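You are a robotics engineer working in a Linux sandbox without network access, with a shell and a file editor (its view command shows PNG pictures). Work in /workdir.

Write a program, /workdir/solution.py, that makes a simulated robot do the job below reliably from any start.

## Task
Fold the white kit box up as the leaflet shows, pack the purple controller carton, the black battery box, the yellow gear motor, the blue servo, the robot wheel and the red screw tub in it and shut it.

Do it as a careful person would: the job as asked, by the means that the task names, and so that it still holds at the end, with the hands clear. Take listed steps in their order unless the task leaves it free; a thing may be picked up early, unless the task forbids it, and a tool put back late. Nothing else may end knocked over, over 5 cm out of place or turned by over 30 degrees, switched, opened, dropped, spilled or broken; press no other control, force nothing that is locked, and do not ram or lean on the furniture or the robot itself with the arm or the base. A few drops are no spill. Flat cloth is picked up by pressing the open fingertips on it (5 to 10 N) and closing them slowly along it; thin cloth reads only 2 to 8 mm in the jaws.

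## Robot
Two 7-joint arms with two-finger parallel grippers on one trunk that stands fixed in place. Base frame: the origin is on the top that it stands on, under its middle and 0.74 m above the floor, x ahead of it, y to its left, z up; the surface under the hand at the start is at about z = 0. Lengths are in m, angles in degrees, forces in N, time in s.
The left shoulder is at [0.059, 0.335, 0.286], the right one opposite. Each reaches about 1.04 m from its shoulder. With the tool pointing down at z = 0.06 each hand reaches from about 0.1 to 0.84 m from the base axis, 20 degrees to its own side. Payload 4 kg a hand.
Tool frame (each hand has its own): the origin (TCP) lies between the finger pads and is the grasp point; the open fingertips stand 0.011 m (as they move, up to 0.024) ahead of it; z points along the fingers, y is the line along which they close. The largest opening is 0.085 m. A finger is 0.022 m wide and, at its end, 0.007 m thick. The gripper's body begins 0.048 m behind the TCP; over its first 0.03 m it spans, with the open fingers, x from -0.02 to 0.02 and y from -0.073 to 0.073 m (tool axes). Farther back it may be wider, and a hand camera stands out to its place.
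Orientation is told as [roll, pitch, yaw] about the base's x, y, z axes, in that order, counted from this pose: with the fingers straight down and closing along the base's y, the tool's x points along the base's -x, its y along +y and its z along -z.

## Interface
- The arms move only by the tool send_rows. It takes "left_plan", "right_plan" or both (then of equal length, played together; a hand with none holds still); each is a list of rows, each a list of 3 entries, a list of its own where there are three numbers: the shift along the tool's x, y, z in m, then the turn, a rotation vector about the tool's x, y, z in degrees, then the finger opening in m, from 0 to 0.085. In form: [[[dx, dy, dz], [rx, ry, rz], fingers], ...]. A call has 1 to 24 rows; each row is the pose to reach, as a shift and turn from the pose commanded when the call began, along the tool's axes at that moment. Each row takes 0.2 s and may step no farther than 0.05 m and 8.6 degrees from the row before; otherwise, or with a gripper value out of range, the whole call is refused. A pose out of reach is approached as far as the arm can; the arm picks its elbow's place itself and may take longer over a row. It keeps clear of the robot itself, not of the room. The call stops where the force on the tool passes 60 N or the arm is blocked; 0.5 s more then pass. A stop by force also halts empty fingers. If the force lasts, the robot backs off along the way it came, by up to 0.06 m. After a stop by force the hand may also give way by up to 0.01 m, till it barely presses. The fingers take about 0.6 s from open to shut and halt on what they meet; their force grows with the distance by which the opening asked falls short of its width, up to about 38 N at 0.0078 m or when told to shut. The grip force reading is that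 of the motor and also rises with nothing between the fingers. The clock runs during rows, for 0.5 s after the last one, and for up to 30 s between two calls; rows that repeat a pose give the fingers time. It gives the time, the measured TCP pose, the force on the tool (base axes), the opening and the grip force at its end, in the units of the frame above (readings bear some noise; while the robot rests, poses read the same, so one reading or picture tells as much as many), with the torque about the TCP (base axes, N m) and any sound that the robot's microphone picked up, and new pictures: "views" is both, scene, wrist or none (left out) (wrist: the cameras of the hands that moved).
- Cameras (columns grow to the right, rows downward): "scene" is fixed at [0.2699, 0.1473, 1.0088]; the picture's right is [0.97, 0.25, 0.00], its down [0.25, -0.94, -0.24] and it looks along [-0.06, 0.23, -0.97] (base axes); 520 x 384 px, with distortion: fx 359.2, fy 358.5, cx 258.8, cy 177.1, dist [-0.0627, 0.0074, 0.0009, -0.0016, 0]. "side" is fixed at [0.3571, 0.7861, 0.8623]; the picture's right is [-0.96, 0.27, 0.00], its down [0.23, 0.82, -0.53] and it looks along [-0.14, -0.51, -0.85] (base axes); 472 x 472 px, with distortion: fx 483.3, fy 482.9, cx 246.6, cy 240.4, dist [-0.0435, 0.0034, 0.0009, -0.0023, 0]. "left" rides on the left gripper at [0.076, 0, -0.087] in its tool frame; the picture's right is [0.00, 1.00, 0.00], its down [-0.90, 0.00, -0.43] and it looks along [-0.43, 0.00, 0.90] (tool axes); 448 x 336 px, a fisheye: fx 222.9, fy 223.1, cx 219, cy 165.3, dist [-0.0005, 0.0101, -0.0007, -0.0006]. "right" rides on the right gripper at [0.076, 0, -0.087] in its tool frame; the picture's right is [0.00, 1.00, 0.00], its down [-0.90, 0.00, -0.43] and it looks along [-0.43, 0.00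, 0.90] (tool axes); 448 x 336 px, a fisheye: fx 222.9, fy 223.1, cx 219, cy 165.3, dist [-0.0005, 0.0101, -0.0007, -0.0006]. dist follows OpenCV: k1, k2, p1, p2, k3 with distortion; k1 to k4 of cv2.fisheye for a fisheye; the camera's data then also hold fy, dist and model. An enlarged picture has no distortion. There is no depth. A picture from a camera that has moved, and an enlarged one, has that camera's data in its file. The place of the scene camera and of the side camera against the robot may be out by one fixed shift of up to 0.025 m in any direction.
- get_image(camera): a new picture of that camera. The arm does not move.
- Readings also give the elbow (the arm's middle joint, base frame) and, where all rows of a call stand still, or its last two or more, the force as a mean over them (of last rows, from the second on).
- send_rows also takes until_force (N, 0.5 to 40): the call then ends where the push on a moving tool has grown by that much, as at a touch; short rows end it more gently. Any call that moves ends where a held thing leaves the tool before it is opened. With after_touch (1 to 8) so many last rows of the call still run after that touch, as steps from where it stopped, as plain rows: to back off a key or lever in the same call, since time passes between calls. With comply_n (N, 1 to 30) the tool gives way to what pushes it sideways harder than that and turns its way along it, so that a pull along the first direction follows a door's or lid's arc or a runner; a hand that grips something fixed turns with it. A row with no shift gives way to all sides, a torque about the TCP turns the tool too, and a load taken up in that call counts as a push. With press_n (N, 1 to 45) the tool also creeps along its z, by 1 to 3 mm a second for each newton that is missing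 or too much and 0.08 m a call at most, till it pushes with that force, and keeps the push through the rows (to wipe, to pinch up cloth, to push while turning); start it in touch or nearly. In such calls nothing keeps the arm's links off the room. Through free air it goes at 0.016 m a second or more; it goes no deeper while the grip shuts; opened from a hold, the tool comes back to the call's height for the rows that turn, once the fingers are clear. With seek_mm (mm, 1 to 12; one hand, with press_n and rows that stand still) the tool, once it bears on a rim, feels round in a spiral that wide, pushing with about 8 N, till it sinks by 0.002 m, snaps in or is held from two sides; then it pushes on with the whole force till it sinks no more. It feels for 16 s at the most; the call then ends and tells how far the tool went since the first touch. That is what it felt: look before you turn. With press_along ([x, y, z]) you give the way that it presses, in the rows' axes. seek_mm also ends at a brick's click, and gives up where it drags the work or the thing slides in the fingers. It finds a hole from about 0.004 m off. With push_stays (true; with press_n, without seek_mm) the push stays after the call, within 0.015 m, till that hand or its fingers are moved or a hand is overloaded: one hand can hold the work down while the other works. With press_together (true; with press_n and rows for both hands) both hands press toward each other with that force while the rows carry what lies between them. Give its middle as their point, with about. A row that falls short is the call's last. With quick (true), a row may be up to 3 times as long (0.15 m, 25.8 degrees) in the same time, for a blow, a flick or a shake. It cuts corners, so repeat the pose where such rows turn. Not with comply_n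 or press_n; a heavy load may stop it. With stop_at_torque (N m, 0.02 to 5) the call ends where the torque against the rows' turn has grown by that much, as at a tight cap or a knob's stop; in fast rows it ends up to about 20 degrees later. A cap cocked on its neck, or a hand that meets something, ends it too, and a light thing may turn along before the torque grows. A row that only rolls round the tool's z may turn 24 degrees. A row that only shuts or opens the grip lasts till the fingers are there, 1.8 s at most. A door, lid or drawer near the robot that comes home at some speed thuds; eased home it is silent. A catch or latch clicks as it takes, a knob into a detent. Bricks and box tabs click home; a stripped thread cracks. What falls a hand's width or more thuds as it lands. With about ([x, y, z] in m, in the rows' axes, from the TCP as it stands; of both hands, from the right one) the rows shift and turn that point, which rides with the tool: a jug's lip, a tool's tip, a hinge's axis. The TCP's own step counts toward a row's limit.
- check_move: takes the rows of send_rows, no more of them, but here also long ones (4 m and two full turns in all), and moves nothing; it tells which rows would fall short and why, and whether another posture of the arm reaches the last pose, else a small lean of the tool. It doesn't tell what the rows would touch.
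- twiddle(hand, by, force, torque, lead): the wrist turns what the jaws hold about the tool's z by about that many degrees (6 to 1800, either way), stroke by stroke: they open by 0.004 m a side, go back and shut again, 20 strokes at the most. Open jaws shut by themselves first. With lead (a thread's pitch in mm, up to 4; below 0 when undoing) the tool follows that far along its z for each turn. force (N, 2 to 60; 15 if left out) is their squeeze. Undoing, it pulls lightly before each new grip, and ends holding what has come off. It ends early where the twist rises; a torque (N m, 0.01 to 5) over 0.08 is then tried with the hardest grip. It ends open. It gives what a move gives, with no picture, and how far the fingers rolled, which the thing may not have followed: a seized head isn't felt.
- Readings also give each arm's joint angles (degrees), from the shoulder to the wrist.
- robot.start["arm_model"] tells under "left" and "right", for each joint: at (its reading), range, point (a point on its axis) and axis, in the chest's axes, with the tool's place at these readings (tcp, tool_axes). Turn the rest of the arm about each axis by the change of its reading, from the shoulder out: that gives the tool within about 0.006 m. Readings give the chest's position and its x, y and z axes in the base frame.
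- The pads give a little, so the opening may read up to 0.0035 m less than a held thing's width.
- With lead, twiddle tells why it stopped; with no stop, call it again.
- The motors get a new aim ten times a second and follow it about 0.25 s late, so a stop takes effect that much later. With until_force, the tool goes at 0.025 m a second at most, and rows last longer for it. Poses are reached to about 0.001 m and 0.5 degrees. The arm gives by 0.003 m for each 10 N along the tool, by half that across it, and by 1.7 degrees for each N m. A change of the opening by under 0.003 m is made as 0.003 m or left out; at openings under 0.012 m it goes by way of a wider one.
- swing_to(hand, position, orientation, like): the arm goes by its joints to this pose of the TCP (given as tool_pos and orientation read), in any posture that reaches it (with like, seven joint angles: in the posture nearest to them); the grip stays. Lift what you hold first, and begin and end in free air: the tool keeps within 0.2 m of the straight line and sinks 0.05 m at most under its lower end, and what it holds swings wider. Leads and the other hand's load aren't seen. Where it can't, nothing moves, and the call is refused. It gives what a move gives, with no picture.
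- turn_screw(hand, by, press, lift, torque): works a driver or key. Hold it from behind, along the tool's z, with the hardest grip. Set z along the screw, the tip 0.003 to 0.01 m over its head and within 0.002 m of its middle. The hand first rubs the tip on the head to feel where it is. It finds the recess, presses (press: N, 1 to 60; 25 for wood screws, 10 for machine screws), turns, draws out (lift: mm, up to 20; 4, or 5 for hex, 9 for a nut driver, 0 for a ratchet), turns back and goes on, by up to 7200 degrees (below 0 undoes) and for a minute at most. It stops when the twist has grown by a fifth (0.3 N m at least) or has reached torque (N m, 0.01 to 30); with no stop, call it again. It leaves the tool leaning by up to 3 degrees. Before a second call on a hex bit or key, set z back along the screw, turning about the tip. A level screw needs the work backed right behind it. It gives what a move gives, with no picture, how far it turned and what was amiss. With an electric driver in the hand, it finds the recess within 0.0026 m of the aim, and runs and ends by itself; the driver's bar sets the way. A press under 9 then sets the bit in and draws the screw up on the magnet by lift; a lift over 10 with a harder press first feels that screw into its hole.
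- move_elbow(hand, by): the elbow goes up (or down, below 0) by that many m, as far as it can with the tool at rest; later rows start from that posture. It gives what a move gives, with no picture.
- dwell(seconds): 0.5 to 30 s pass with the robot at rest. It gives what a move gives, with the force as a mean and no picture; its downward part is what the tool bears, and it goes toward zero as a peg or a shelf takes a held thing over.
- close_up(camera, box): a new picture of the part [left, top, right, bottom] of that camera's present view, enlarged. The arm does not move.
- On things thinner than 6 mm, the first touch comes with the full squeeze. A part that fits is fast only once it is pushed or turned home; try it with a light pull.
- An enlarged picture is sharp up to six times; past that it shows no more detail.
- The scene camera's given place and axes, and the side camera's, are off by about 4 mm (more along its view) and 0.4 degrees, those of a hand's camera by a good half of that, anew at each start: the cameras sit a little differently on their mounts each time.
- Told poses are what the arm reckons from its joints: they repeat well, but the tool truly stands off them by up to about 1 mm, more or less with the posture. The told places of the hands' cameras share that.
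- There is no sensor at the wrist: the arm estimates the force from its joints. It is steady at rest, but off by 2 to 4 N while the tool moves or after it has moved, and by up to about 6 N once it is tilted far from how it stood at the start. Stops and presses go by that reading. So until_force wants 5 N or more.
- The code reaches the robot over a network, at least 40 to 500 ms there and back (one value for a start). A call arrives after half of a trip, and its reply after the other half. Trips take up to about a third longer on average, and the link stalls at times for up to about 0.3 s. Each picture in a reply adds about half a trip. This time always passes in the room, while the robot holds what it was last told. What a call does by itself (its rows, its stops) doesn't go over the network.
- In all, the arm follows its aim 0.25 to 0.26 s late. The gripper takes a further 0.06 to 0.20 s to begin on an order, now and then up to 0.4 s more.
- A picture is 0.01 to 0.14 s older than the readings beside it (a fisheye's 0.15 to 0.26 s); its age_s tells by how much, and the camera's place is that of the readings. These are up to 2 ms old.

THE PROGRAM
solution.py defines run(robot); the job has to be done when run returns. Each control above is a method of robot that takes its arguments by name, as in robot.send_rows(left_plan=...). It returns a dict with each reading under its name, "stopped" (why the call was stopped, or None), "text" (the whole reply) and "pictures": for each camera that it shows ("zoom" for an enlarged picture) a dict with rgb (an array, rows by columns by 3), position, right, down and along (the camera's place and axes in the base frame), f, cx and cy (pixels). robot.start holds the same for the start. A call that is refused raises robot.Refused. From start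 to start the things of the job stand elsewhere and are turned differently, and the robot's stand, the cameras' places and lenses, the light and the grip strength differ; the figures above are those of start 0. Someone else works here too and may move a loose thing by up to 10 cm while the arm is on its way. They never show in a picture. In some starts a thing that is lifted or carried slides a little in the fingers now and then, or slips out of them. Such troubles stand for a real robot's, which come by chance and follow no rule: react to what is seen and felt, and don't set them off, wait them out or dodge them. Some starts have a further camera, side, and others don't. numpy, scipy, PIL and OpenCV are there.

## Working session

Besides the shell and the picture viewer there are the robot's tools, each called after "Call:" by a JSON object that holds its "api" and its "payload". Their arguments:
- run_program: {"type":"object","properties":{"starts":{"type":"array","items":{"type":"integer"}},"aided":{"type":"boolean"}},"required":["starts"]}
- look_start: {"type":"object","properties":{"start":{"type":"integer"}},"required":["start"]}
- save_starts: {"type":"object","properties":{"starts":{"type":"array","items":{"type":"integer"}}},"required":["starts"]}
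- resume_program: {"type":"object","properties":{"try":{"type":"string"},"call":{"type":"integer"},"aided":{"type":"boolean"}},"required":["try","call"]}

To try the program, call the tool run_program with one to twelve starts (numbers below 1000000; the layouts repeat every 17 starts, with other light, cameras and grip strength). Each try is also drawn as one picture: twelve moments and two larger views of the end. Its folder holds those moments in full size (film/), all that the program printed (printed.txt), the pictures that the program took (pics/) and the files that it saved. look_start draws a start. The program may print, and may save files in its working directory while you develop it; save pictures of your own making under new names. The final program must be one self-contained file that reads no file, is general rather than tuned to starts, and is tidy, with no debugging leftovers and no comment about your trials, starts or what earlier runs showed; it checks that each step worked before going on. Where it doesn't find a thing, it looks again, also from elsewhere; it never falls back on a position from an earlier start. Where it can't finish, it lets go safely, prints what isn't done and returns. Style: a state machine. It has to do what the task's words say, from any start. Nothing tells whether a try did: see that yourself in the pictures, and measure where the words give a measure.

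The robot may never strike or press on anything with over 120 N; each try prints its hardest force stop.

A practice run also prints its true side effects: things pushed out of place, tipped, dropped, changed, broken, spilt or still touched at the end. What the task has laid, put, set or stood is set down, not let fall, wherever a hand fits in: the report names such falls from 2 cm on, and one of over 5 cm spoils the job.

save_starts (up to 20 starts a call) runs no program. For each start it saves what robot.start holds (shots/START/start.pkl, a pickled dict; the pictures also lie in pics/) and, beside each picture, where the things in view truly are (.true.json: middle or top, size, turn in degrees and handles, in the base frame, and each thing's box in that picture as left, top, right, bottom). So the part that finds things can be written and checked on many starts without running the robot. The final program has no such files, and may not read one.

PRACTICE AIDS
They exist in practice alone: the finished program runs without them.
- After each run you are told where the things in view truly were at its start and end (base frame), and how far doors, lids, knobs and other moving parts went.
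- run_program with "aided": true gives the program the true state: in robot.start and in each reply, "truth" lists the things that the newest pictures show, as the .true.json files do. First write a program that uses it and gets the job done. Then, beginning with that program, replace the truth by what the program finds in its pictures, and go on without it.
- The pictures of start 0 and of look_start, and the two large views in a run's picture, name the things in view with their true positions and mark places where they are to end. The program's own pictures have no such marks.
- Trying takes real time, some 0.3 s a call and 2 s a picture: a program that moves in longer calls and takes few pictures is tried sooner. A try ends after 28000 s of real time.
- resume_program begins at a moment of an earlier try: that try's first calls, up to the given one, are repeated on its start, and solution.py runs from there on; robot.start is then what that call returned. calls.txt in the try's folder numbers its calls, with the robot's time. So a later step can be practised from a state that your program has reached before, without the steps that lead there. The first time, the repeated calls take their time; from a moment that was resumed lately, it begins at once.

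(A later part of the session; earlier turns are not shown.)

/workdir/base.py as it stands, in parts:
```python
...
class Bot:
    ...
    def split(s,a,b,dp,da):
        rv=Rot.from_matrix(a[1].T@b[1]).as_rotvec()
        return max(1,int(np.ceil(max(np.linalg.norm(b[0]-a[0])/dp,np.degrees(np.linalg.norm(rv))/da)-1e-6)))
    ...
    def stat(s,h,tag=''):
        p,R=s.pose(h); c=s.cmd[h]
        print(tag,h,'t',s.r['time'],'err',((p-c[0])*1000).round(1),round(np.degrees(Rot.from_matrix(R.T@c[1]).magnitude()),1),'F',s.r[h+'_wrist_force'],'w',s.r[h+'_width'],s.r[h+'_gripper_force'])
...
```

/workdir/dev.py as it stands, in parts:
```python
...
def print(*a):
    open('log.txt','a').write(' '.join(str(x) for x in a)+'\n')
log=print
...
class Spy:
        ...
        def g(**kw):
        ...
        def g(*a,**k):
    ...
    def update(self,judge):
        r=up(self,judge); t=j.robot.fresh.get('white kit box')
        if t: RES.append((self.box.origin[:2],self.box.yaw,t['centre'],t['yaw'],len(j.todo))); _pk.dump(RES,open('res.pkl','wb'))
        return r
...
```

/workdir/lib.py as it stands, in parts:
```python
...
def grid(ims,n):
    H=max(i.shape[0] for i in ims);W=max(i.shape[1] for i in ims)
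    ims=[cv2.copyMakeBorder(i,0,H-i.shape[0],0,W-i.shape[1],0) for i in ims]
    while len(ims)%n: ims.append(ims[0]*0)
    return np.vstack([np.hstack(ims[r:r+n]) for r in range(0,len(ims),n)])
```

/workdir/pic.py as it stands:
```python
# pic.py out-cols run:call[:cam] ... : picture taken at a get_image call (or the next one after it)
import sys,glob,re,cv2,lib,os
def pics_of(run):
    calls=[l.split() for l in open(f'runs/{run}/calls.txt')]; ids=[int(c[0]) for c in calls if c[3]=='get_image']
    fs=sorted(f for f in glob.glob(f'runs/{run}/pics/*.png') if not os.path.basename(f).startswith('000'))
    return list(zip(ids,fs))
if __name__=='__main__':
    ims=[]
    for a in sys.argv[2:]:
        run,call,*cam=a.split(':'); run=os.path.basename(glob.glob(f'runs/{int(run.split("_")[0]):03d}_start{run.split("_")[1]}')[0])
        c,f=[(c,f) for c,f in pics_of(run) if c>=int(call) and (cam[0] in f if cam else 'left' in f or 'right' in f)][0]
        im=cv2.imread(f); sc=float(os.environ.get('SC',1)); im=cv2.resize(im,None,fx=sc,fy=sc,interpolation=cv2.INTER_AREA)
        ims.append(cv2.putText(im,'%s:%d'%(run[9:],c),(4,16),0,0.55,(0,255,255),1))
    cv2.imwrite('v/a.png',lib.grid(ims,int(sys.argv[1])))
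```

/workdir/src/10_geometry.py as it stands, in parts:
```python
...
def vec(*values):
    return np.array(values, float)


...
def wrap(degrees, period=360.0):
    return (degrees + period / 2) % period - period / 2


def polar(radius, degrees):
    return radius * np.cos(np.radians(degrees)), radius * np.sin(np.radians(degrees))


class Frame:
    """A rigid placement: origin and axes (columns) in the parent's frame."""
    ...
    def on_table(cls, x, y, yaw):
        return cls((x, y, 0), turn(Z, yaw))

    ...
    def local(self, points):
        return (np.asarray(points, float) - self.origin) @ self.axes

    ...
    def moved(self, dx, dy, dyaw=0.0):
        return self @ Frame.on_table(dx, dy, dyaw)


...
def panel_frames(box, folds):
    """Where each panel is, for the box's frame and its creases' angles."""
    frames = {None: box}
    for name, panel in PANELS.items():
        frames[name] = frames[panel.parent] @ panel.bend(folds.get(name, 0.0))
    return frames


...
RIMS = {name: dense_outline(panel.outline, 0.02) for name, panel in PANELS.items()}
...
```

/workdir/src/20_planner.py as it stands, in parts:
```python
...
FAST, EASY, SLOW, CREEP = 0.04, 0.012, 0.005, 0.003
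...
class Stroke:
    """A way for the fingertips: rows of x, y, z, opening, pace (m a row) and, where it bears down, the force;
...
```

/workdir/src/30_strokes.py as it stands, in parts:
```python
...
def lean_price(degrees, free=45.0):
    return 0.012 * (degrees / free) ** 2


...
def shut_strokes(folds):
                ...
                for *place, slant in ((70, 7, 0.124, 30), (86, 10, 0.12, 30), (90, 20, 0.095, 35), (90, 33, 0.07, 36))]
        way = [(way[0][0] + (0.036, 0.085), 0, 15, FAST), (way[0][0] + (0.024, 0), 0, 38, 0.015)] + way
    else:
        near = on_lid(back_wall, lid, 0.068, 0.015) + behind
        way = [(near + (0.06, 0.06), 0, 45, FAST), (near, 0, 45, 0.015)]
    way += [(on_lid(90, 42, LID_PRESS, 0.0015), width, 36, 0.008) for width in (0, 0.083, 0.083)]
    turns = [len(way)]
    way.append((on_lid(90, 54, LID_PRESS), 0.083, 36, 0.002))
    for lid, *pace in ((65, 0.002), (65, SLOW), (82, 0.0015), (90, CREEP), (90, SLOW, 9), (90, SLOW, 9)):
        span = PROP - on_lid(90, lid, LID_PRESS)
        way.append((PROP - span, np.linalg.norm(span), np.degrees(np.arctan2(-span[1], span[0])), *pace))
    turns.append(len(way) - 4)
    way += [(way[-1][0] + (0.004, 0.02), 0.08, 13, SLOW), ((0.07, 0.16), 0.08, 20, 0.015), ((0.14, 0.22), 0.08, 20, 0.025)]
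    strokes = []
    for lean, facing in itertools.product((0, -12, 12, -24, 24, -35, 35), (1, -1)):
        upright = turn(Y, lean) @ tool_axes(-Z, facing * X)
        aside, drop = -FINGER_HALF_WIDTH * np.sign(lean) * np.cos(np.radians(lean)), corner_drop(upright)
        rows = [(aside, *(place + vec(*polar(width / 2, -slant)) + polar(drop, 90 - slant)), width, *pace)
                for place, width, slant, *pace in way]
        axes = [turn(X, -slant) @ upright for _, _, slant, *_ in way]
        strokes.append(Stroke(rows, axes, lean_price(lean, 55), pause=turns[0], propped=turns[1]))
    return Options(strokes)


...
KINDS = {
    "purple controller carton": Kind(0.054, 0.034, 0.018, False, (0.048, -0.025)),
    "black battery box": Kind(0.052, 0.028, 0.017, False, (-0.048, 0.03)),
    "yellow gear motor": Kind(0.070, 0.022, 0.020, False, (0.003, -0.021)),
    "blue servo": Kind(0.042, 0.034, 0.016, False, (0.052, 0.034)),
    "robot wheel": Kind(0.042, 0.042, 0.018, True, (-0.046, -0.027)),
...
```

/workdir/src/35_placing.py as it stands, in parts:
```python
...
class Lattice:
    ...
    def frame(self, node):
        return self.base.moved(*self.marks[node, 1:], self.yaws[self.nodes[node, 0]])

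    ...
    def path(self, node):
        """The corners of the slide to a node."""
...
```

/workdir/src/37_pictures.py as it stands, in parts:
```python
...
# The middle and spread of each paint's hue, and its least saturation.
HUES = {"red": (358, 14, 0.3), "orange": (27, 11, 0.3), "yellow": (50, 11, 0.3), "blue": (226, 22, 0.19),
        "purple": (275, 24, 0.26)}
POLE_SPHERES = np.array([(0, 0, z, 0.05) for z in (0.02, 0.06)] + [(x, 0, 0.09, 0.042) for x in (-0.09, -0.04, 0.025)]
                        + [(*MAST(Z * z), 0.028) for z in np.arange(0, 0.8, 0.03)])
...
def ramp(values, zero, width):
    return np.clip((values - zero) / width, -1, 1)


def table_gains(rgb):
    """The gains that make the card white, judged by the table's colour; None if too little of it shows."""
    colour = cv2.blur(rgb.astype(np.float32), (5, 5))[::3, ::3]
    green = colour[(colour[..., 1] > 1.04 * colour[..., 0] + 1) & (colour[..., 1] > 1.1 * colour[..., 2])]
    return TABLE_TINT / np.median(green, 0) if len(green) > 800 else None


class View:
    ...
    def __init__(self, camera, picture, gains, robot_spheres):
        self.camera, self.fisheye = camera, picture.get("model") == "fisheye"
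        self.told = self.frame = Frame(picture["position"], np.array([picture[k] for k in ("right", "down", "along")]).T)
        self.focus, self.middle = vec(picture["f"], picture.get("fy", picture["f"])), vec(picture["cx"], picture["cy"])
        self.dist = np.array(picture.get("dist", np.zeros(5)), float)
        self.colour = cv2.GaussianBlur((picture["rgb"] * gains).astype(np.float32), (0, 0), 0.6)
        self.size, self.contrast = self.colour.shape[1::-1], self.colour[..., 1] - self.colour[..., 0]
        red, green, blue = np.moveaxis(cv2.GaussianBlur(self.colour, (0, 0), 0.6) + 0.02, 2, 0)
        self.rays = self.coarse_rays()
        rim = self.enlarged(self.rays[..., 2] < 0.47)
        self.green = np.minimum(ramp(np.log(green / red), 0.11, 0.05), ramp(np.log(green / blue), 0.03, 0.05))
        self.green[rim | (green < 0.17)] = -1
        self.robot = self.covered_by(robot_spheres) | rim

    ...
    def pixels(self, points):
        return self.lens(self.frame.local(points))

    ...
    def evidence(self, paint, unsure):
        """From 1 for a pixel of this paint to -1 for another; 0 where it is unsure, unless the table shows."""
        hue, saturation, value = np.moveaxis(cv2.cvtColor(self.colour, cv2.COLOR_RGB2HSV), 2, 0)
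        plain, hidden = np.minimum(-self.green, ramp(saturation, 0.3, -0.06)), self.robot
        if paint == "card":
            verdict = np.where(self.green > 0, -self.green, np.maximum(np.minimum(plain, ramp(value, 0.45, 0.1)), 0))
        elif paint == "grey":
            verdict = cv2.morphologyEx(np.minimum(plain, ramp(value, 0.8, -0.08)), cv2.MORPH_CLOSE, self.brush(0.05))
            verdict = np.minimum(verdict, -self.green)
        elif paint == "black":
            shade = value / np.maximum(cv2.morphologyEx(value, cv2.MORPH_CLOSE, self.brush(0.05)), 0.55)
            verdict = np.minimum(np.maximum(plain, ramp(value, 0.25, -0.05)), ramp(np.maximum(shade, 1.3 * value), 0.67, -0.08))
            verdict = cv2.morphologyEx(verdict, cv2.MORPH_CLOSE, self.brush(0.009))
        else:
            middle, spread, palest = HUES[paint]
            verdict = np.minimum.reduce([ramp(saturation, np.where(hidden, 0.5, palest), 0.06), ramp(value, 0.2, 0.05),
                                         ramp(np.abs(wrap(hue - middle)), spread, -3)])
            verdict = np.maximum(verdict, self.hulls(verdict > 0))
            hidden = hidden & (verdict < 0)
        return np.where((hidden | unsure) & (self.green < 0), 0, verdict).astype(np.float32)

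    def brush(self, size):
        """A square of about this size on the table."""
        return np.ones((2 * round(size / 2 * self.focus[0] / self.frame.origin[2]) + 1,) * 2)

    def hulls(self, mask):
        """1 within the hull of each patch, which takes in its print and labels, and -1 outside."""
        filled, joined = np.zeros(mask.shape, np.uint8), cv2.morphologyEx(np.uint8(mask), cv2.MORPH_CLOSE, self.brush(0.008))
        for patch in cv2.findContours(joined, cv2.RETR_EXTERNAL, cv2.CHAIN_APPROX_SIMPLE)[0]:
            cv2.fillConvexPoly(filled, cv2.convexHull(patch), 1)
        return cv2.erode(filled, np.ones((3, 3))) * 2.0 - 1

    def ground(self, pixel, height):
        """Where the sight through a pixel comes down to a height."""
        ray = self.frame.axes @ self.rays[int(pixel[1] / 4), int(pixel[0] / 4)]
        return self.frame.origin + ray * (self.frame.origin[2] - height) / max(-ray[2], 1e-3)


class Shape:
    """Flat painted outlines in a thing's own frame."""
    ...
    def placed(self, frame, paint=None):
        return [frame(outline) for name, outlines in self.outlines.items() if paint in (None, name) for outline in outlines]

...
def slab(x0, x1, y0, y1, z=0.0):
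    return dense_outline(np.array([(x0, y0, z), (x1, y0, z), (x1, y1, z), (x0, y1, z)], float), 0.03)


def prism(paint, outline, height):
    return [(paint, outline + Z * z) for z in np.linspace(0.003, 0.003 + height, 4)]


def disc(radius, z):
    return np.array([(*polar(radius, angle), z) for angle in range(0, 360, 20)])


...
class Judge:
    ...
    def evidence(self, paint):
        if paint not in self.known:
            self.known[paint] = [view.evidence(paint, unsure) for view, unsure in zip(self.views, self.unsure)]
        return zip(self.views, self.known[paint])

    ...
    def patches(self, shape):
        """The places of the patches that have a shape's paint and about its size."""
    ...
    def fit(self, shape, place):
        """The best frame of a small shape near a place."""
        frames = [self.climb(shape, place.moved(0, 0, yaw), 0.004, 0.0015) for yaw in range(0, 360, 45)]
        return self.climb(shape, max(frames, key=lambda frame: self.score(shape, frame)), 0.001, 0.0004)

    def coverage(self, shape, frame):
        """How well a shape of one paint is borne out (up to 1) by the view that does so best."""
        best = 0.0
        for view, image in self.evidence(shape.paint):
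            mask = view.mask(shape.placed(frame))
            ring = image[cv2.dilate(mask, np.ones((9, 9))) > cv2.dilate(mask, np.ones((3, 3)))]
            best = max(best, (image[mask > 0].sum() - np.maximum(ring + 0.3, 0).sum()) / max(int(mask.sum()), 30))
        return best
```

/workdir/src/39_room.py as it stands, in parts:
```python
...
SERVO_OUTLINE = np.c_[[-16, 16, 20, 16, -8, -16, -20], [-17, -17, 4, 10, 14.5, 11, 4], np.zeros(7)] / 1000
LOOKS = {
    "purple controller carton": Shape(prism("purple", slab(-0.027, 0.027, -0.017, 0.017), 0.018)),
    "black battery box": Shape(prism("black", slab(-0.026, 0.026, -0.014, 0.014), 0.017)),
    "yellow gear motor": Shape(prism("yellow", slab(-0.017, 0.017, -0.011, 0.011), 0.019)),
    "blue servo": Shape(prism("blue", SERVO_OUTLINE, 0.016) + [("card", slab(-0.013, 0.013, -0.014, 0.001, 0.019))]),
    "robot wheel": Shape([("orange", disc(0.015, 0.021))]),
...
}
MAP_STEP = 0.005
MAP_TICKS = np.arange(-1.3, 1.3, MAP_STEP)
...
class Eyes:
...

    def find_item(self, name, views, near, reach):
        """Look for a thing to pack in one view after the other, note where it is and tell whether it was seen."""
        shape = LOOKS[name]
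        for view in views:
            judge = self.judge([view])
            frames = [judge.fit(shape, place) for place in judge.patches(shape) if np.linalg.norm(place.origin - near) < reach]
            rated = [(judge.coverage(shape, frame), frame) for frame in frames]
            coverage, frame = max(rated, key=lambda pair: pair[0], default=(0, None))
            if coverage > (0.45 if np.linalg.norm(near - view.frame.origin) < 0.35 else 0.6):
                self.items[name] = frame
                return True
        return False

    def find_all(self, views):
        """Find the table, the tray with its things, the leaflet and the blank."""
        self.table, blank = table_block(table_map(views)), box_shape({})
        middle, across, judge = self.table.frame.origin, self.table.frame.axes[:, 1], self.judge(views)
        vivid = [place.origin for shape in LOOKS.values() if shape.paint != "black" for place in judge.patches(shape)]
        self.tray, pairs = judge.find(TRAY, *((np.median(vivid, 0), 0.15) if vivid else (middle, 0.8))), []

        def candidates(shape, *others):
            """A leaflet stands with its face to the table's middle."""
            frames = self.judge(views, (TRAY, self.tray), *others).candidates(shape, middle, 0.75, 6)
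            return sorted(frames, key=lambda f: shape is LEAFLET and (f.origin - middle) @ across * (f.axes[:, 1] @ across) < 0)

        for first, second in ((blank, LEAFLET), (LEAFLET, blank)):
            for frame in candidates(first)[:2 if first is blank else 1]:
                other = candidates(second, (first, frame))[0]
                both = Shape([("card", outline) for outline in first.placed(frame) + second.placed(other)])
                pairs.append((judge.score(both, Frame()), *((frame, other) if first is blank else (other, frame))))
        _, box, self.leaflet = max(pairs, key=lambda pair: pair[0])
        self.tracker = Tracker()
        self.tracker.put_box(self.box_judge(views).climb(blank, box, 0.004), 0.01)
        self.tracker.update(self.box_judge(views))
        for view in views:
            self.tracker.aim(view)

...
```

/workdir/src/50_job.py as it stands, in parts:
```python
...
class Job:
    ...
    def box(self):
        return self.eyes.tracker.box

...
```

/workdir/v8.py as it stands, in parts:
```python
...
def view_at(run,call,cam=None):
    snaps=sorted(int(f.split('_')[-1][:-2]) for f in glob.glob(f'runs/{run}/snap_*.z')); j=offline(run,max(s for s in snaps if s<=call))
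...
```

```bash
cd /workdir && python3 - <<'E'
p='src/30_strokes.py'; s=open(p).read()
s=s.replace("(82, 0.0015), (90, CREEP), (90, SLOW, 9), (90, SLOW, 9)):","(82, 0.0015), (91.5, CREEP), (91.5, SLOW)):").replace("for lid, *pace in ((65","for lid, pace in ((65").replace("span[0])), *pace))\n    turns.append(len(way) - 4)","span[0])), pace))\n    turns.append(len(way) - 3)")
s=s.replace("polar(drop, 90 - slant)), width, *pace)\n                for place, width, slant, *pace in way]","polar(drop, 90 - slant)), width, pace)\n                for place, width, slant, pace in way]").replace("for _, _, slant, *_ in way]\n        strokes.append(Stroke(rows, axes, lean_price(lean, 55), pause=turns","for _, _, slant, _ in way]\n        strokes.append(Stroke(rows, axes, lean_price(lean, 55), pause=turns")
open(p,'w').write(s)
E
cat v8.py; python3 - <<'E'
import json,glob
for f in sorted(glob.glob('/workdir/shots/[0-3]/pics/*scene.true.json'))[:2]:
    d=json.load(open(f)); 
    for t in (d if isinstance(d,list) else d.get('things',d)):
        if 'kit box' not in t['name']: print(t)
    break
E
SC=2 python3 pic.py 3 49_20:269 49_24:312 49_19:302 49_23:300 49_18:300 49_21:280 && python3 - <<'E'
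import cv2,numpy as np
im=cv2.imread('/workdir/v/a.png'); h,w=im.shape[0]//2,im.shape[1]//3
cv2.imwrite('/workdir/v/a.png',np.vstack([np.hstack([im[r*h:r*h+340,c*w+220:c*w+700] for c in range(3)]) for r in range(2)]))
E
```

```text
# v8.py run:call:item ... evidence + fit in a picture of a run
exec(open('/workdir/ld.py').read()); import pic,os,re
def view_at(run,call,cam=None):
    snaps=sorted(int(f.split('_')[-1][:-2]) for f in glob.glob(f'runs/{run}/snap_*.z')); j=offline(run,max(s for s in snaps if s<=call))
    c,f=[(c,f) for c,f in pic.pics_of(run) if c>=call and (cam in f if cam else 'left' in f or 'right' in f)][0]; p=lib.loadpic(f); cam=f.split('_')[-1][:-4]
    sph=np.r_[POLE_SPHERES,BASE_SPHERES]
    if cam in HANDS:
        A=np.array([p[k] for k in('right','down','along')]).T@np.array([[0,1,0],[-0.9,0,-0.43],[-0.43,0,0.9]]); A=Rotation.from_matrix(A).as_matrix()
        sph=np.r_[sph,np.c_[hand_spheres(np.array(p['position'])-A@CAMERA_ON_TOOL,A,np.array(float(os.environ.get('WD',0.05)))),HAND_RADII]]
    g=table_gains(p['rgb']); v=View(cam,p,j.eyes.gains[cam] if g is None else g,sph); j.eyes.tracker.aim(v); return j,v
if __name__=='__main__':
    tiles=[]
    for a in sys.argv[1:]:
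        run,call,it=a.split(':'); run='%03d_start%s'%(int(run.split('_')[0]),run.split('_')[1]); j,v=view_at(run,int(call)); name=[n for n in KINDS if it in n][0]
        t=j.eyes.table; print(a,'table',(t.frame.origin@t.frame.axes+np.array([[-1],[1]])*t.half)[:,:2].T.round(2).tolist(),'tray',(j.eyes.tray.origin@t.frame.axes)[:2])
        sh=LOOKS[name]; judge=j.eyes.judge([v]); ev=list(judge.evidence(sh.paint))[0][1]; m=np.zeros_like(ev)
        for p in judge.patches(sh): f=judge.fit(sh,p); print('  ',f.origin[:2],round(judge.coverage(sh,f),2)); m+=v.mask(sh.placed(f))
        tiles+=[np.clip(v.colour[...,::-1]*255,0,255).astype(np.uint8),np.dstack([ev*127+127,ev*127+127,np.minimum(m,1)*255]).astype(np.uint8)]
    cv2.imwrite('v/a.png',cv2.resize(lib.grid(tiles,4),None,fx=0.7,fy=0.7))
{'name': 'purple controller carton', 'centre': [0.495, 0.463, 0.013], 'size': [0.054, 0.034, 0.018], 'yaw': -139.0, 'tilt': 0, 'foot_top_z': [0.004, 0.022], 'box': [354, 161, 378, 180]}
{'name': 'black battery box', 'centre': [0.428, 0.405, 0.013], 'size': [0.052, 0.028, 0.017], 'yaw': -142.0, 'tilt': 0, 'foot_top_z': [0.004, 0.021], 'box': [328, 175, 350, 192]}
{'name': 'yellow gear motor', 'centre': [0.446, 0.52, 0.014], 'size': [0.052, 0.022, 0.02], 'yaw': -138.0, 'tilt': 0, 'foot_top_z': [0.004, 0.024], 'box': [343, 140, 362, 155]}
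{'name': 'blue servo', 'centre': [0.38, 0.462, 0.012], 'size': [0.042, 0.034, 0.016], 'yaw': -141.0, 'tilt': 0, 'foot_top_z': [0.004, 0.02], 'box': [319, 153, 334, 167]}
{'name': 'robot wheel', 'centre': [0.397, 0.578, 0.013], 'size': [0.042, 0.042, 0.018], 'yaw': -137.0, 'tilt': 0, 'foot_top_z': [0.004, 0.022], 'box': [332, 118, 348, 133]}
{'name': 'red screw tub', 'centre': [0.33, 0.521, 0.014], 'size': [0.037, 0.036, 0.019], 'yaw': -140.0, 'tilt': 0, 'foot_top_z': [0.004, 0.023], 'box': [308, 130, 320, 144]}
{'name': 'box leaflet', 'centre': [0.326, -0.022, 0.133], 'size': [0.42, 0.193, 0.265], 'yaw': -143.0, 'tilt': 0, 'foot_top_z': [0.0, 0.265], 'box': [173, 263, 382, 393]}
{'name': 'goods tray', 'centre': [0.413, 0.492, 0.005], 'size': [0.19, 0.25, 0.009], 'yaw': -140.0, 'tilt': 0, 'foot_top_z': [0.0, 0.009], 'box': [291, 105, 388, 207]}
```

View /workdir/v/a.png

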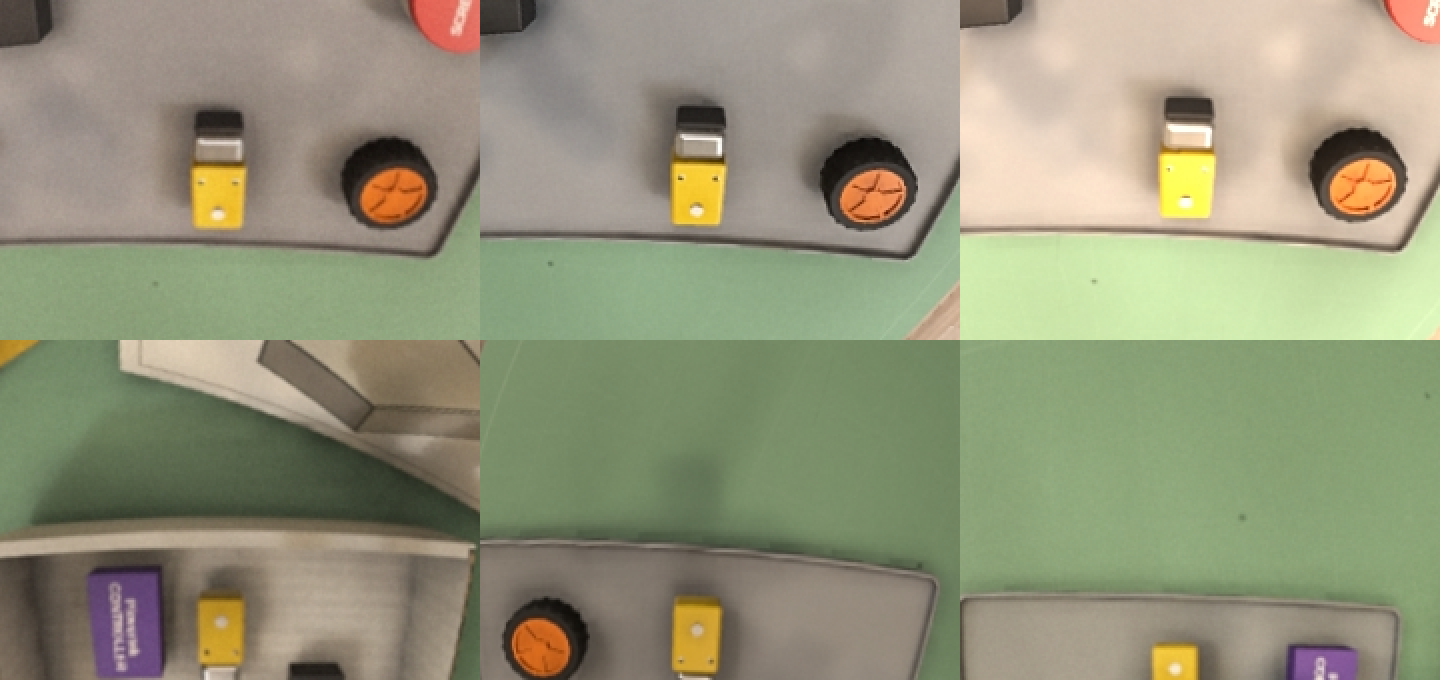

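```bash
cd /workdir && ls runs/049_start19/pics | head -8; ls runs/049_start19/pics | wc -l; grep -h "item " runs/049_start*/log.txt | awk '{print $2,$4}' | sort | uniq -c; grep -n "item box" runs/049_start*/log.txt | cut -c9-100
```

```text
000_left.json
000_left.png
000_right.json
000_right.png
000_scene.json
000_scene.png
000_side.json
000_side.png
398
     10 box False
     32 box True
      1 carton False
     23 carton True
     12 motor False
     30 motor True
      3 servo False
     21 servo True
     21 tub True
     23 wheel True
_start18/log.txt:100:     item box left True err -0.0,-1.0,0 
_start18/log.txt:121:     item box left True err 0.5,-0.7,-3 
_start18/log.txt:124:     item box left False [0.424, 0.34, 0.011] 
_start18/log.txt:126:     item box left True err 1.3,-0.2,2 
_start18/log.txt:140:     item box left True err 2.7,-0.5,1 
_start19/log.txt:87:     item box left True err -0.1,0.9,3 
_start19/log.txt:159:     item box left True err -2.0,-0.5,0 
_start19/log.txt:162:     item box left False [0.253, 0.317, 0.011] 
_start19/log.txt:164:     item box left True err -1.2,-0.6,2 
_start19/log.txt:168:     item box right True err -82.2,-50.8,18 
_start20/log.txt:86:     item box left True err -0.6,-0.6,0 
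_start20/log.txt:119:     item box left False [0.536, 0.562, 0.013] 
_start20/log.txt:121:     item box left True err 0.3,-1.0,1 
_start20/log.txt:123:     item box left True err -0.7,-1.7,-1 
_start20/log.txt:126:     item box left True err -0.4,-1.6,1 
_start20/log.txt:135:     item box left True err -0.9,0.1,3 
_start21/log.txt:87:     item box left True err -0.6,-0.7,0 
_start21/log.txt:98:     item box left True err 0.0,-0.6,0 
_start21/log.txt:101:     item box left True err -1.2,1.3,-5 
_start21/log.txt:108:     item box left True err -12.5,-0.5,89 
_start21/log.txt:117:     item box left True err 0.8,-2.4,0 
_start21/log.txt:119:     item box left False [0.535, 0.571, 0.013] 
_start21/log.txt:121:     item box left True err 0.8,2.1,0 
_start21/log.txt:123:     item box left False [0.535, 0.571, 0.013] 
_start21/log.txt:125:     item box left True err -0.4,0.7,1 
_start21/log.txt:127:     item box left True err -13.6,-1.0,87 
_start21/log.txt:129:     item box left True err -0.1,-1.2,0 
_start21/log.txt:131:     item box left False [0.535, 0.571, 0.013] 
_start21/log.txt:133:     item box left True err -0.5,0.4,0 
_start21/log.txt:135:     item box left False [0.535, 0.571, 0.013] 
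_start21/log.txt:137:     item box left True err -2.9,1.4,-1 
_start21/log.txt:139:     item box left False [0.535, 0.571, 0.013] 
_start23/log.txt:88:     item box left True err -0.5,-0.2,-1 
_start23/log.txt:99:     item box left True err -2.3,-2.5,-1 
_start23/log.txt:102:     item box left False [0.36, 0.284, 0.011] 
_start23/log.txt:104:     item box left True err -1.9,-0.7,-1 
_start23/log.txt:128:     item box left False [0.361, 0.283, 0.011] 
_start23/log.txt:134:     item box left True err 33.0,131.1,78 
_start24/log.txt:88:     item box left True err -0.3,0.3,0 
_start24/log.txt:117:     item box left True err -0.8,-1.0,2 
_start24/log.txt:120:     item box left True err -1.6,-1.6,0 
_start24/log.txt:133:     item box left True err 140.3,29.4,45 
```

```bash
cd /workdir && cat > v9.py <<'E'
# v9.py [item words] : item finder on the wrist pictures of the packing phase of run 049 (pseudo truth)
exec(open('/workdir/v8.py').read().split("if __name__")[0]); import json
def cases():
    for run in sorted(os.path.basename(d) for d in glob.glob('runs/049_*')):
        L=open(f'runs/{run}/log.txt').read(); S=[(m[1],m[2],int(m[3])) for m in re.finditer(r'^([A-Z_]+) (.*?) t=\d+ call=(\d+)',L,re.M)]
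        a=min(c for s,n,c in S if s=='SEEK'); b=min([c for s,n,c in S if n=='back wall']+[9999])
        T={}
        for f in glob.glob(f'shots/{run[9:]}/pics/*.true.json'):
            d=json.load(open(f)); T.update({t['name']:t for t in (d if isinstance(d,list) else d['things'])})
        for c,f in pic.pics_of(run):
            if not a<=c<=b or not('left' in f or 'right' in f): continue
            j,v=view_at(run,c); P={}
            for n in KINDS:
                st=[k for s,m,k in S if s=='STOW' and m==n]; fe=[k for s,m,k in S if s=='FETCH' and m==n]
                if not st or c<=st[0]:
                    t=T[n]; P[n]=(Frame.on_table(*t['centre'][:2],t['yaw']).moved(-0.0105*('motor' in n),0),'tray')
                    if run[9:]=='21' and 'batt' in n and c>fe[0]+3: P[n]=(Frame.on_table(0.535,0.571,t['yaw']),'tray')
                elif c>st[-1]+7 or st[-1]<c and c+1 in [k for s,m,k in S]: P[n]=(j.box@Frame.on_table(*OLD[n],90),'box')
            yield run,c,j,v,P
OLD=dict(zip(KINDS,[(0.048,-0.025),(-0.048,0.03),(0.003,-0.021),(0.052,0.034),(-0.046,-0.027),(0,0.038)]))
if __name__=='__main__':
    names=[n for n in KINDS if any(w in n for w in sys.argv[1:])]; stat=collections.Counter(); tiles=[]; errs=collections.defaultdict(list)
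    for run,c,j,v,P in cases():
        for n in names:
            if n not in P: continue
            f,where=P[n]; px=v.pixels(f(np.array([(x*KINDS[n].length*0.4,y*KINDS[n].width/2,0.02) for x in(-1,1) for y in(-1,1)])))
            inside=(px>2).all() and (px<np.array(v.size)-3).all() and not v.robot[tuple(px.astype(int).T[::-1])].any() and v.frame.local(f.origin)[2]>0.05
            near=f.origin if inside else v.ground(vec(224,120),0)*(1,1,0); d=np.linalg.norm(f.origin-v.frame.origin)
            if inside and d>0.42: continue
            j.eyes.items={}; ok=j.eyes.find_item(n,[v],near,0.14); g=j.eyes.items.get(n)
            e=ok and np.linalg.norm(g.origin-f.origin); ey=ok and not KINDS[n].round and abs(wrap(g.yaw-f.yaw,180))
            res=('miss' if inside else 'none') if not ok else 'ok' if e<(0.005 if where=='tray' else 0.012) and ey<12 else 'off' if e<0.025 else 'FALSE'
            stat[n.split()[-1],where,res]+=1
            if res=='ok' and where=='tray': errs[n].append(e)
            if res not in('ok','none'):
                im=np.clip(v.colour[...,::-1]*255,0,255).astype(np.uint8).copy()
                for fr,col in((f,(0,255,0)),(g,(0,0,255))):
                    if fr: cv2.polylines(im,[np.int32(v.pixels(fr(list(LOOKS[n].outlines.values())[0][-1])))],True,col,1)
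                m=np.clip(v.pixels((g or f).origin).astype(int),80,np.array(v.size)-80); im=im[m[1]-80:m[1]+80,m[0]-80:m[0]+80].copy()
                tiles.append(cv2.putText(im,'%s:%d %s'%(run[9:],c,res),(2,12),0,0.45,(0,255,255),1))
    for k in sorted(stat): print(k,stat[k],end='; ')
    print({n.split()[-1]:(round(np.mean(e)*1000,1),round(np.max(e)*1000,1)) for n,e in errs.items()})
    if tiles: cv2.imwrite('v/a.png',lib.grid(tiles[:32],8))
E
python3 - <<'E'
p='/workdir/src/37_pictures.py'; s=open(p).read()
s=s.replace('''    green = colour[(colour[..., 1] > 1.04 * colour[..., 0] + 1) & (colour[..., 1] > 1.1 * colour[..., 2])]
''','''    green = colour[(colour[..., 1] > 1.04 * colour[..., 0] + 1) & (colour[..., 1] > 1.1 * colour[..., 2])]
    green = green[green[:, 1] <= max(245, np.percentile(green[:, 1], 20))] if len(green) > 4000 else green
''')
s=s.replace('''cv2.GaussianBlur((picture["rgb"] * gains).astype(np.float32), (0, 0), 0.6)''','''cv2.GaussianBlur(np.minimum(picture["rgb"] * gains, 252 * gains.min()).astype(np.float32), (0, 0), 0.6)''')
s=s.replace('"yellow": (50, 11, 0.3)','"yellow": (53, 15, 0.3)')
open(p,'w').write(s)
p='/workdir/src/39_room.py'; s=open(p).read()
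s=s.replace('''    "yellow gear motor": Shape(prism("yellow", slab(-0.017, 0.017, -0.011, 0.011), 0.019)),
''','''    "yellow gear motor": Shape([("yellow", slab(-0.0155, end, -0.011, 0.011, z))
                                for end, z in ((0.003, 0.003), (0.009, 0.013), (0.0155, 0.022))]
                               + [("black", slab(0.03, 0.036, -0.008, 0.008, 0.02))]),
''')
open(p,'w').write(s)
E
time python3 v9.py motor carton servo wheel tub
```

```text
('carton', 'box', 'FALSE') 3; ('carton', 'box', 'miss') 11; ('carton', 'box', 'none') 39; ('carton', 'box', 'off') 2; ('carton', 'box', 'ok') 62; ('carton', 'tray', 'none') 10; ('carton', 'tray', 'ok') 19; ('motor', 'box', 'FALSE') 2; ('motor', 'box', 'miss') 8; ('motor', 'box', 'none') 19; ('motor', 'box', 'off') 3; ('motor', 'box', 'ok') 43; ('motor', 'tray', 'miss') 7; ('motor', 'tray', 'none') 26; ('motor', 'tray', 'off') 6; ('motor', 'tray', 'ok') 31; ('servo', 'box', 'FALSE') 3; ('servo', 'box', 'miss') 3; ('servo', 'box', 'none') 28; ('servo', 'box', 'ok') 50; ('servo', 'tray', 'miss') 3; ('servo', 'tray', 'none') 18; ('servo', 'tray', 'ok') 46; ('tub', 'box', 'FALSE') 1; ('tub', 'box', 'miss') 2; ('tub', 'box', 'none') 5; ('tub', 'box', 'off') 1; ('tub', 'box', 'ok') 30; ('tub', 'tray', 'miss') 4; ('tub', 'tray', 'none') 55; ('tub', 'tray', 'ok') 49; ('wheel', 'box', 'none') 15; ('wheel', 'box', 'ok') 33; ('wheel', 'tray', 'miss') 4; ('wheel', 'tray', 'none') 38; ('wheel', 'tray', 'off') 1; ('wheel', 'tray', 'ok') 44; {'carton': (np.float64(1.3), np.float64(2.8)), 'motor': (np.float64(2.6), np.float64(5.0)), 'servo': (np.float64(2.1), np.float64(4.1)), 'wheel': (np.float64(1.9), np.float64(4.6)), 'tub': (np.float64(1.0), np.float64(3.4))}
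real	4m49.779s
user	4m49.056s
sys	0m0.516s
```

View /workdir/v/a.png

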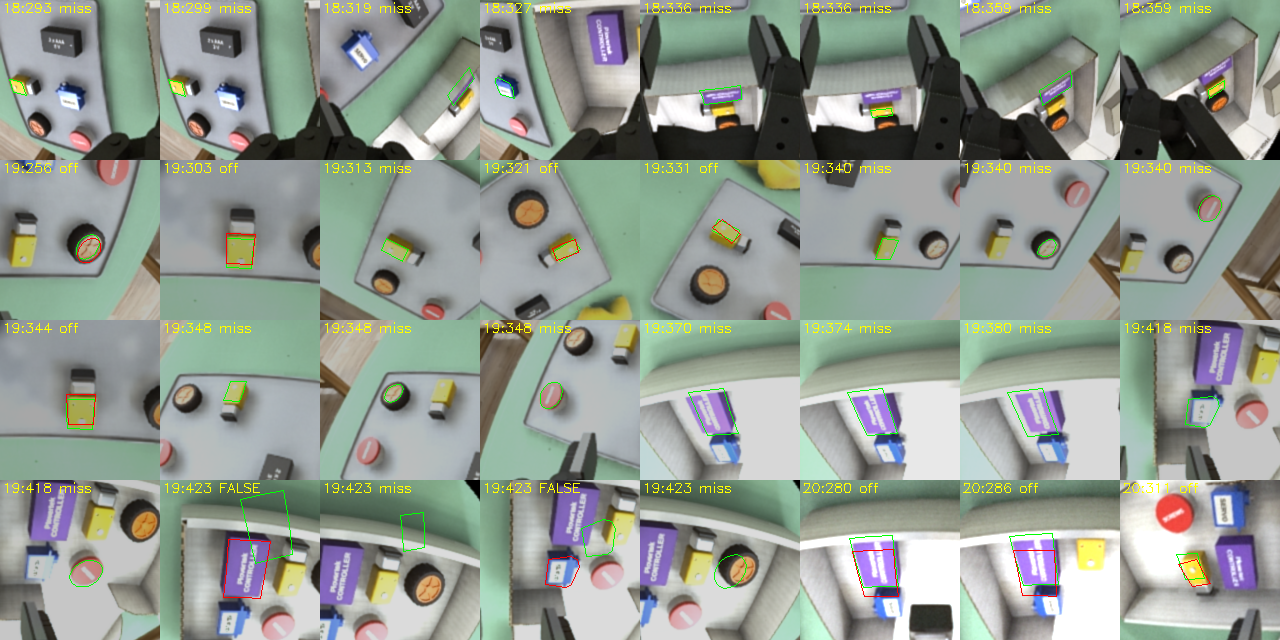

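```bash
cd /workdir && sed -i "s/^def cases():/Placer.__init__=lambda s,p:None\ndef cases():/" v9.py && python3 - <<'E'
p='/workdir/src/37_pictures.py'; s=open(p).read()
s=s.replace('''        self.size, self.contrast = self.colour.shape[1::-1]''','''        self.glare = cv2.blur(np.float32(picture["rgb"].max(-1) >= 250), (3, 3))
        self.size, self.contrast = self.colour.shape[1::-1]''')
a=s.index('        elif paint == "black":'); b=s.index("        return np.where((hidden | unsure)")
s=s[:a]+'''        elif paint in BLACKS:
            vivid = cv2.dilate(np.uint8((saturation > 0.4) & (value > 0.22) & (self.green < 0)), self.brush(0.008))
            verdict = np.minimum(np.maximum(plain, ramp(value, 0.25, -0.05)), ramp(value, BLACKS[paint], -0.04))
            verdict = cv2.morphologyEx(np.where(vivid, np.minimum(verdict, -0.3), verdict), cv2.MORPH_CLOSE, self.brush(0.005))
        else:
            middle, spread, palest = HUES[paint]
            verdict = np.minimum.reduce([ramp(saturation * (1 + self.glare), np.where(hidden, 0.5, palest), 0.06),
                                         ramp(value, 0.2, 0.05), ramp(np.abs(wrap(hue - middle)), spread, -3)])
            verdict = np.maximum(verdict, self.hulls(verdict > 0))
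            hidden = hidden & (verdict < 0)
'''+s[b:]
s=s.replace('POLE_SPHERES = np','''# Black is glossy, so it is tried with several limits of brightness.
BLACKS = {"black": 0.27, "soot": 0.19, "charcoal": 0.36, "slate": 0.46}
POLE_SPHERES = np''',1)
a=s.index("    def coverage(self")
s=s[:a]+'''    def coverage(self, shape, frame):
        """How well the visible part of a shape's main paint is borne out (up to 1) by the view that does so best."""
        best = 0.0
        for view, image in self.evidence(shape.paint):
            mask = view.mask(shape.placed(frame, shape.paint))
            ring = image[cv2.dilate(mask, np.ones((9, 9))) > cv2.dilate(mask, np.ones((3, 3)))]
            inside = image[mask > 0]
            area = max(np.count_nonzero(inside), 0.7 * len(inside), 30)
            best = max(best, (inside.sum() - np.maximum(ring[ring != 0] + 0.3, 0).sum()) / area)
        return best
'''
open(p,'w').write(s)
p='/workdir/src/39_room.py'; s=open(p).read()
a=s.index("LOOKS = {"); b=s.index("MAP_STEP =")
s=s[:a]+'''MOTOR_BODY = [("yellow", slab(-0.0155, end, -0.011, 0.011, z)) for end, z in ((0.003, 0.003), (0.009, 0.013), (0.0155, 0.022))]
LOOKS = {
    "purple controller carton": [Shape(prism("purple", slab(-0.027, 0.027, -0.017, 0.017), 0.018))],
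    "black battery box": [Shape(prism(paint, slab(-0.026, 0.026, -0.014, 0.014), 0.017)) for paint in BLACKS],
    "yellow gear motor": [Shape(MOTOR_BODY + [("charcoal", slab(0.03, 0.036, -0.008, 0.008, 0.02))])],
    "blue servo": [Shape(prism("blue", SERVO_OUTLINE, 0.016) + [("card", slab(-0.013, 0.013, -0.014, 0.001, 0.019))])],
    "robot wheel": [Shape([("orange", disc(0.015, 0.021))])],
    "red screw tub": [Shape([("red", disc(0.0185, z)) for z in (0.018, 0.022)])],
}
'''+s[b:]
a=s.index("    def find_item(self"); b=s.index("    def find_all(self")
s=s[:a]+'''    def hiding_panels(self, view, place):
        """The panels of the box whose planes part a place from the camera."""
        frames, ends = panel_frames(self.tracker.box, self.tracker.folds), np.array([view.frame.origin, place + 0.01 * Z])
        return [(Shape([("card", rim)]), frames[name]) for name, rim in RIMS.items()
                if frames[name].local(ends)[:, 2].prod() < 0]

    def find_item(self, name, views, near, reach):
        """Look for a thing to pack in one view after the other, note where it is and tell whether it was seen."""
        for view in views:
            judge, rated = self.judge([view], *self.hiding_panels(view, near)), []
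            for shape in LOOKS[name]:
                frames = [judge.fit(shape, place) for place in judge.patches(shape)
                          if np.linalg.norm(place.origin - near) < reach]
                rated += [(judge.coverage(shape, frame), frame) for frame in frames]
            coverage, frame = max(rated, key=lambda pair: pair[0], default=(0, None))
            if coverage > (0.5 if np.linalg.norm(near - view.frame.origin) < 0.35 else 0.6):
                self.items[name] = frame
                return True
        return False

'''+s[b:]
s=s.replace('''for shape in LOOKS.values() if shape.paint != "black" for place''','''for shape, *_ in LOOKS.values() if shape.paint in HUES for place''')
open(p,'w').write(s)
E
sed -i 's/list(LOOKS\[n\].outlines/list(LOOKS[n][0].outlines/' v9.py; time python3 v9.py battery
```

```text
('box', 'box', 'FALSE') 2; ('box', 'box', 'miss') 4; ('box', 'box', 'none') 8; ('box', 'box', 'off') 1; ('box', 'box', 'ok') 25; ('box', 'tray', 'FALSE') 8; ('box', 'tray', 'miss') 2; ('box', 'tray', 'none') 47; ('box', 'tray', 'off') 2; ('box', 'tray', 'ok') 47; {'box': (np.float64(1.6), np.float64(4.2))}
real	0m29.314s
user	0m29.113s
sys	0m0.344s
```

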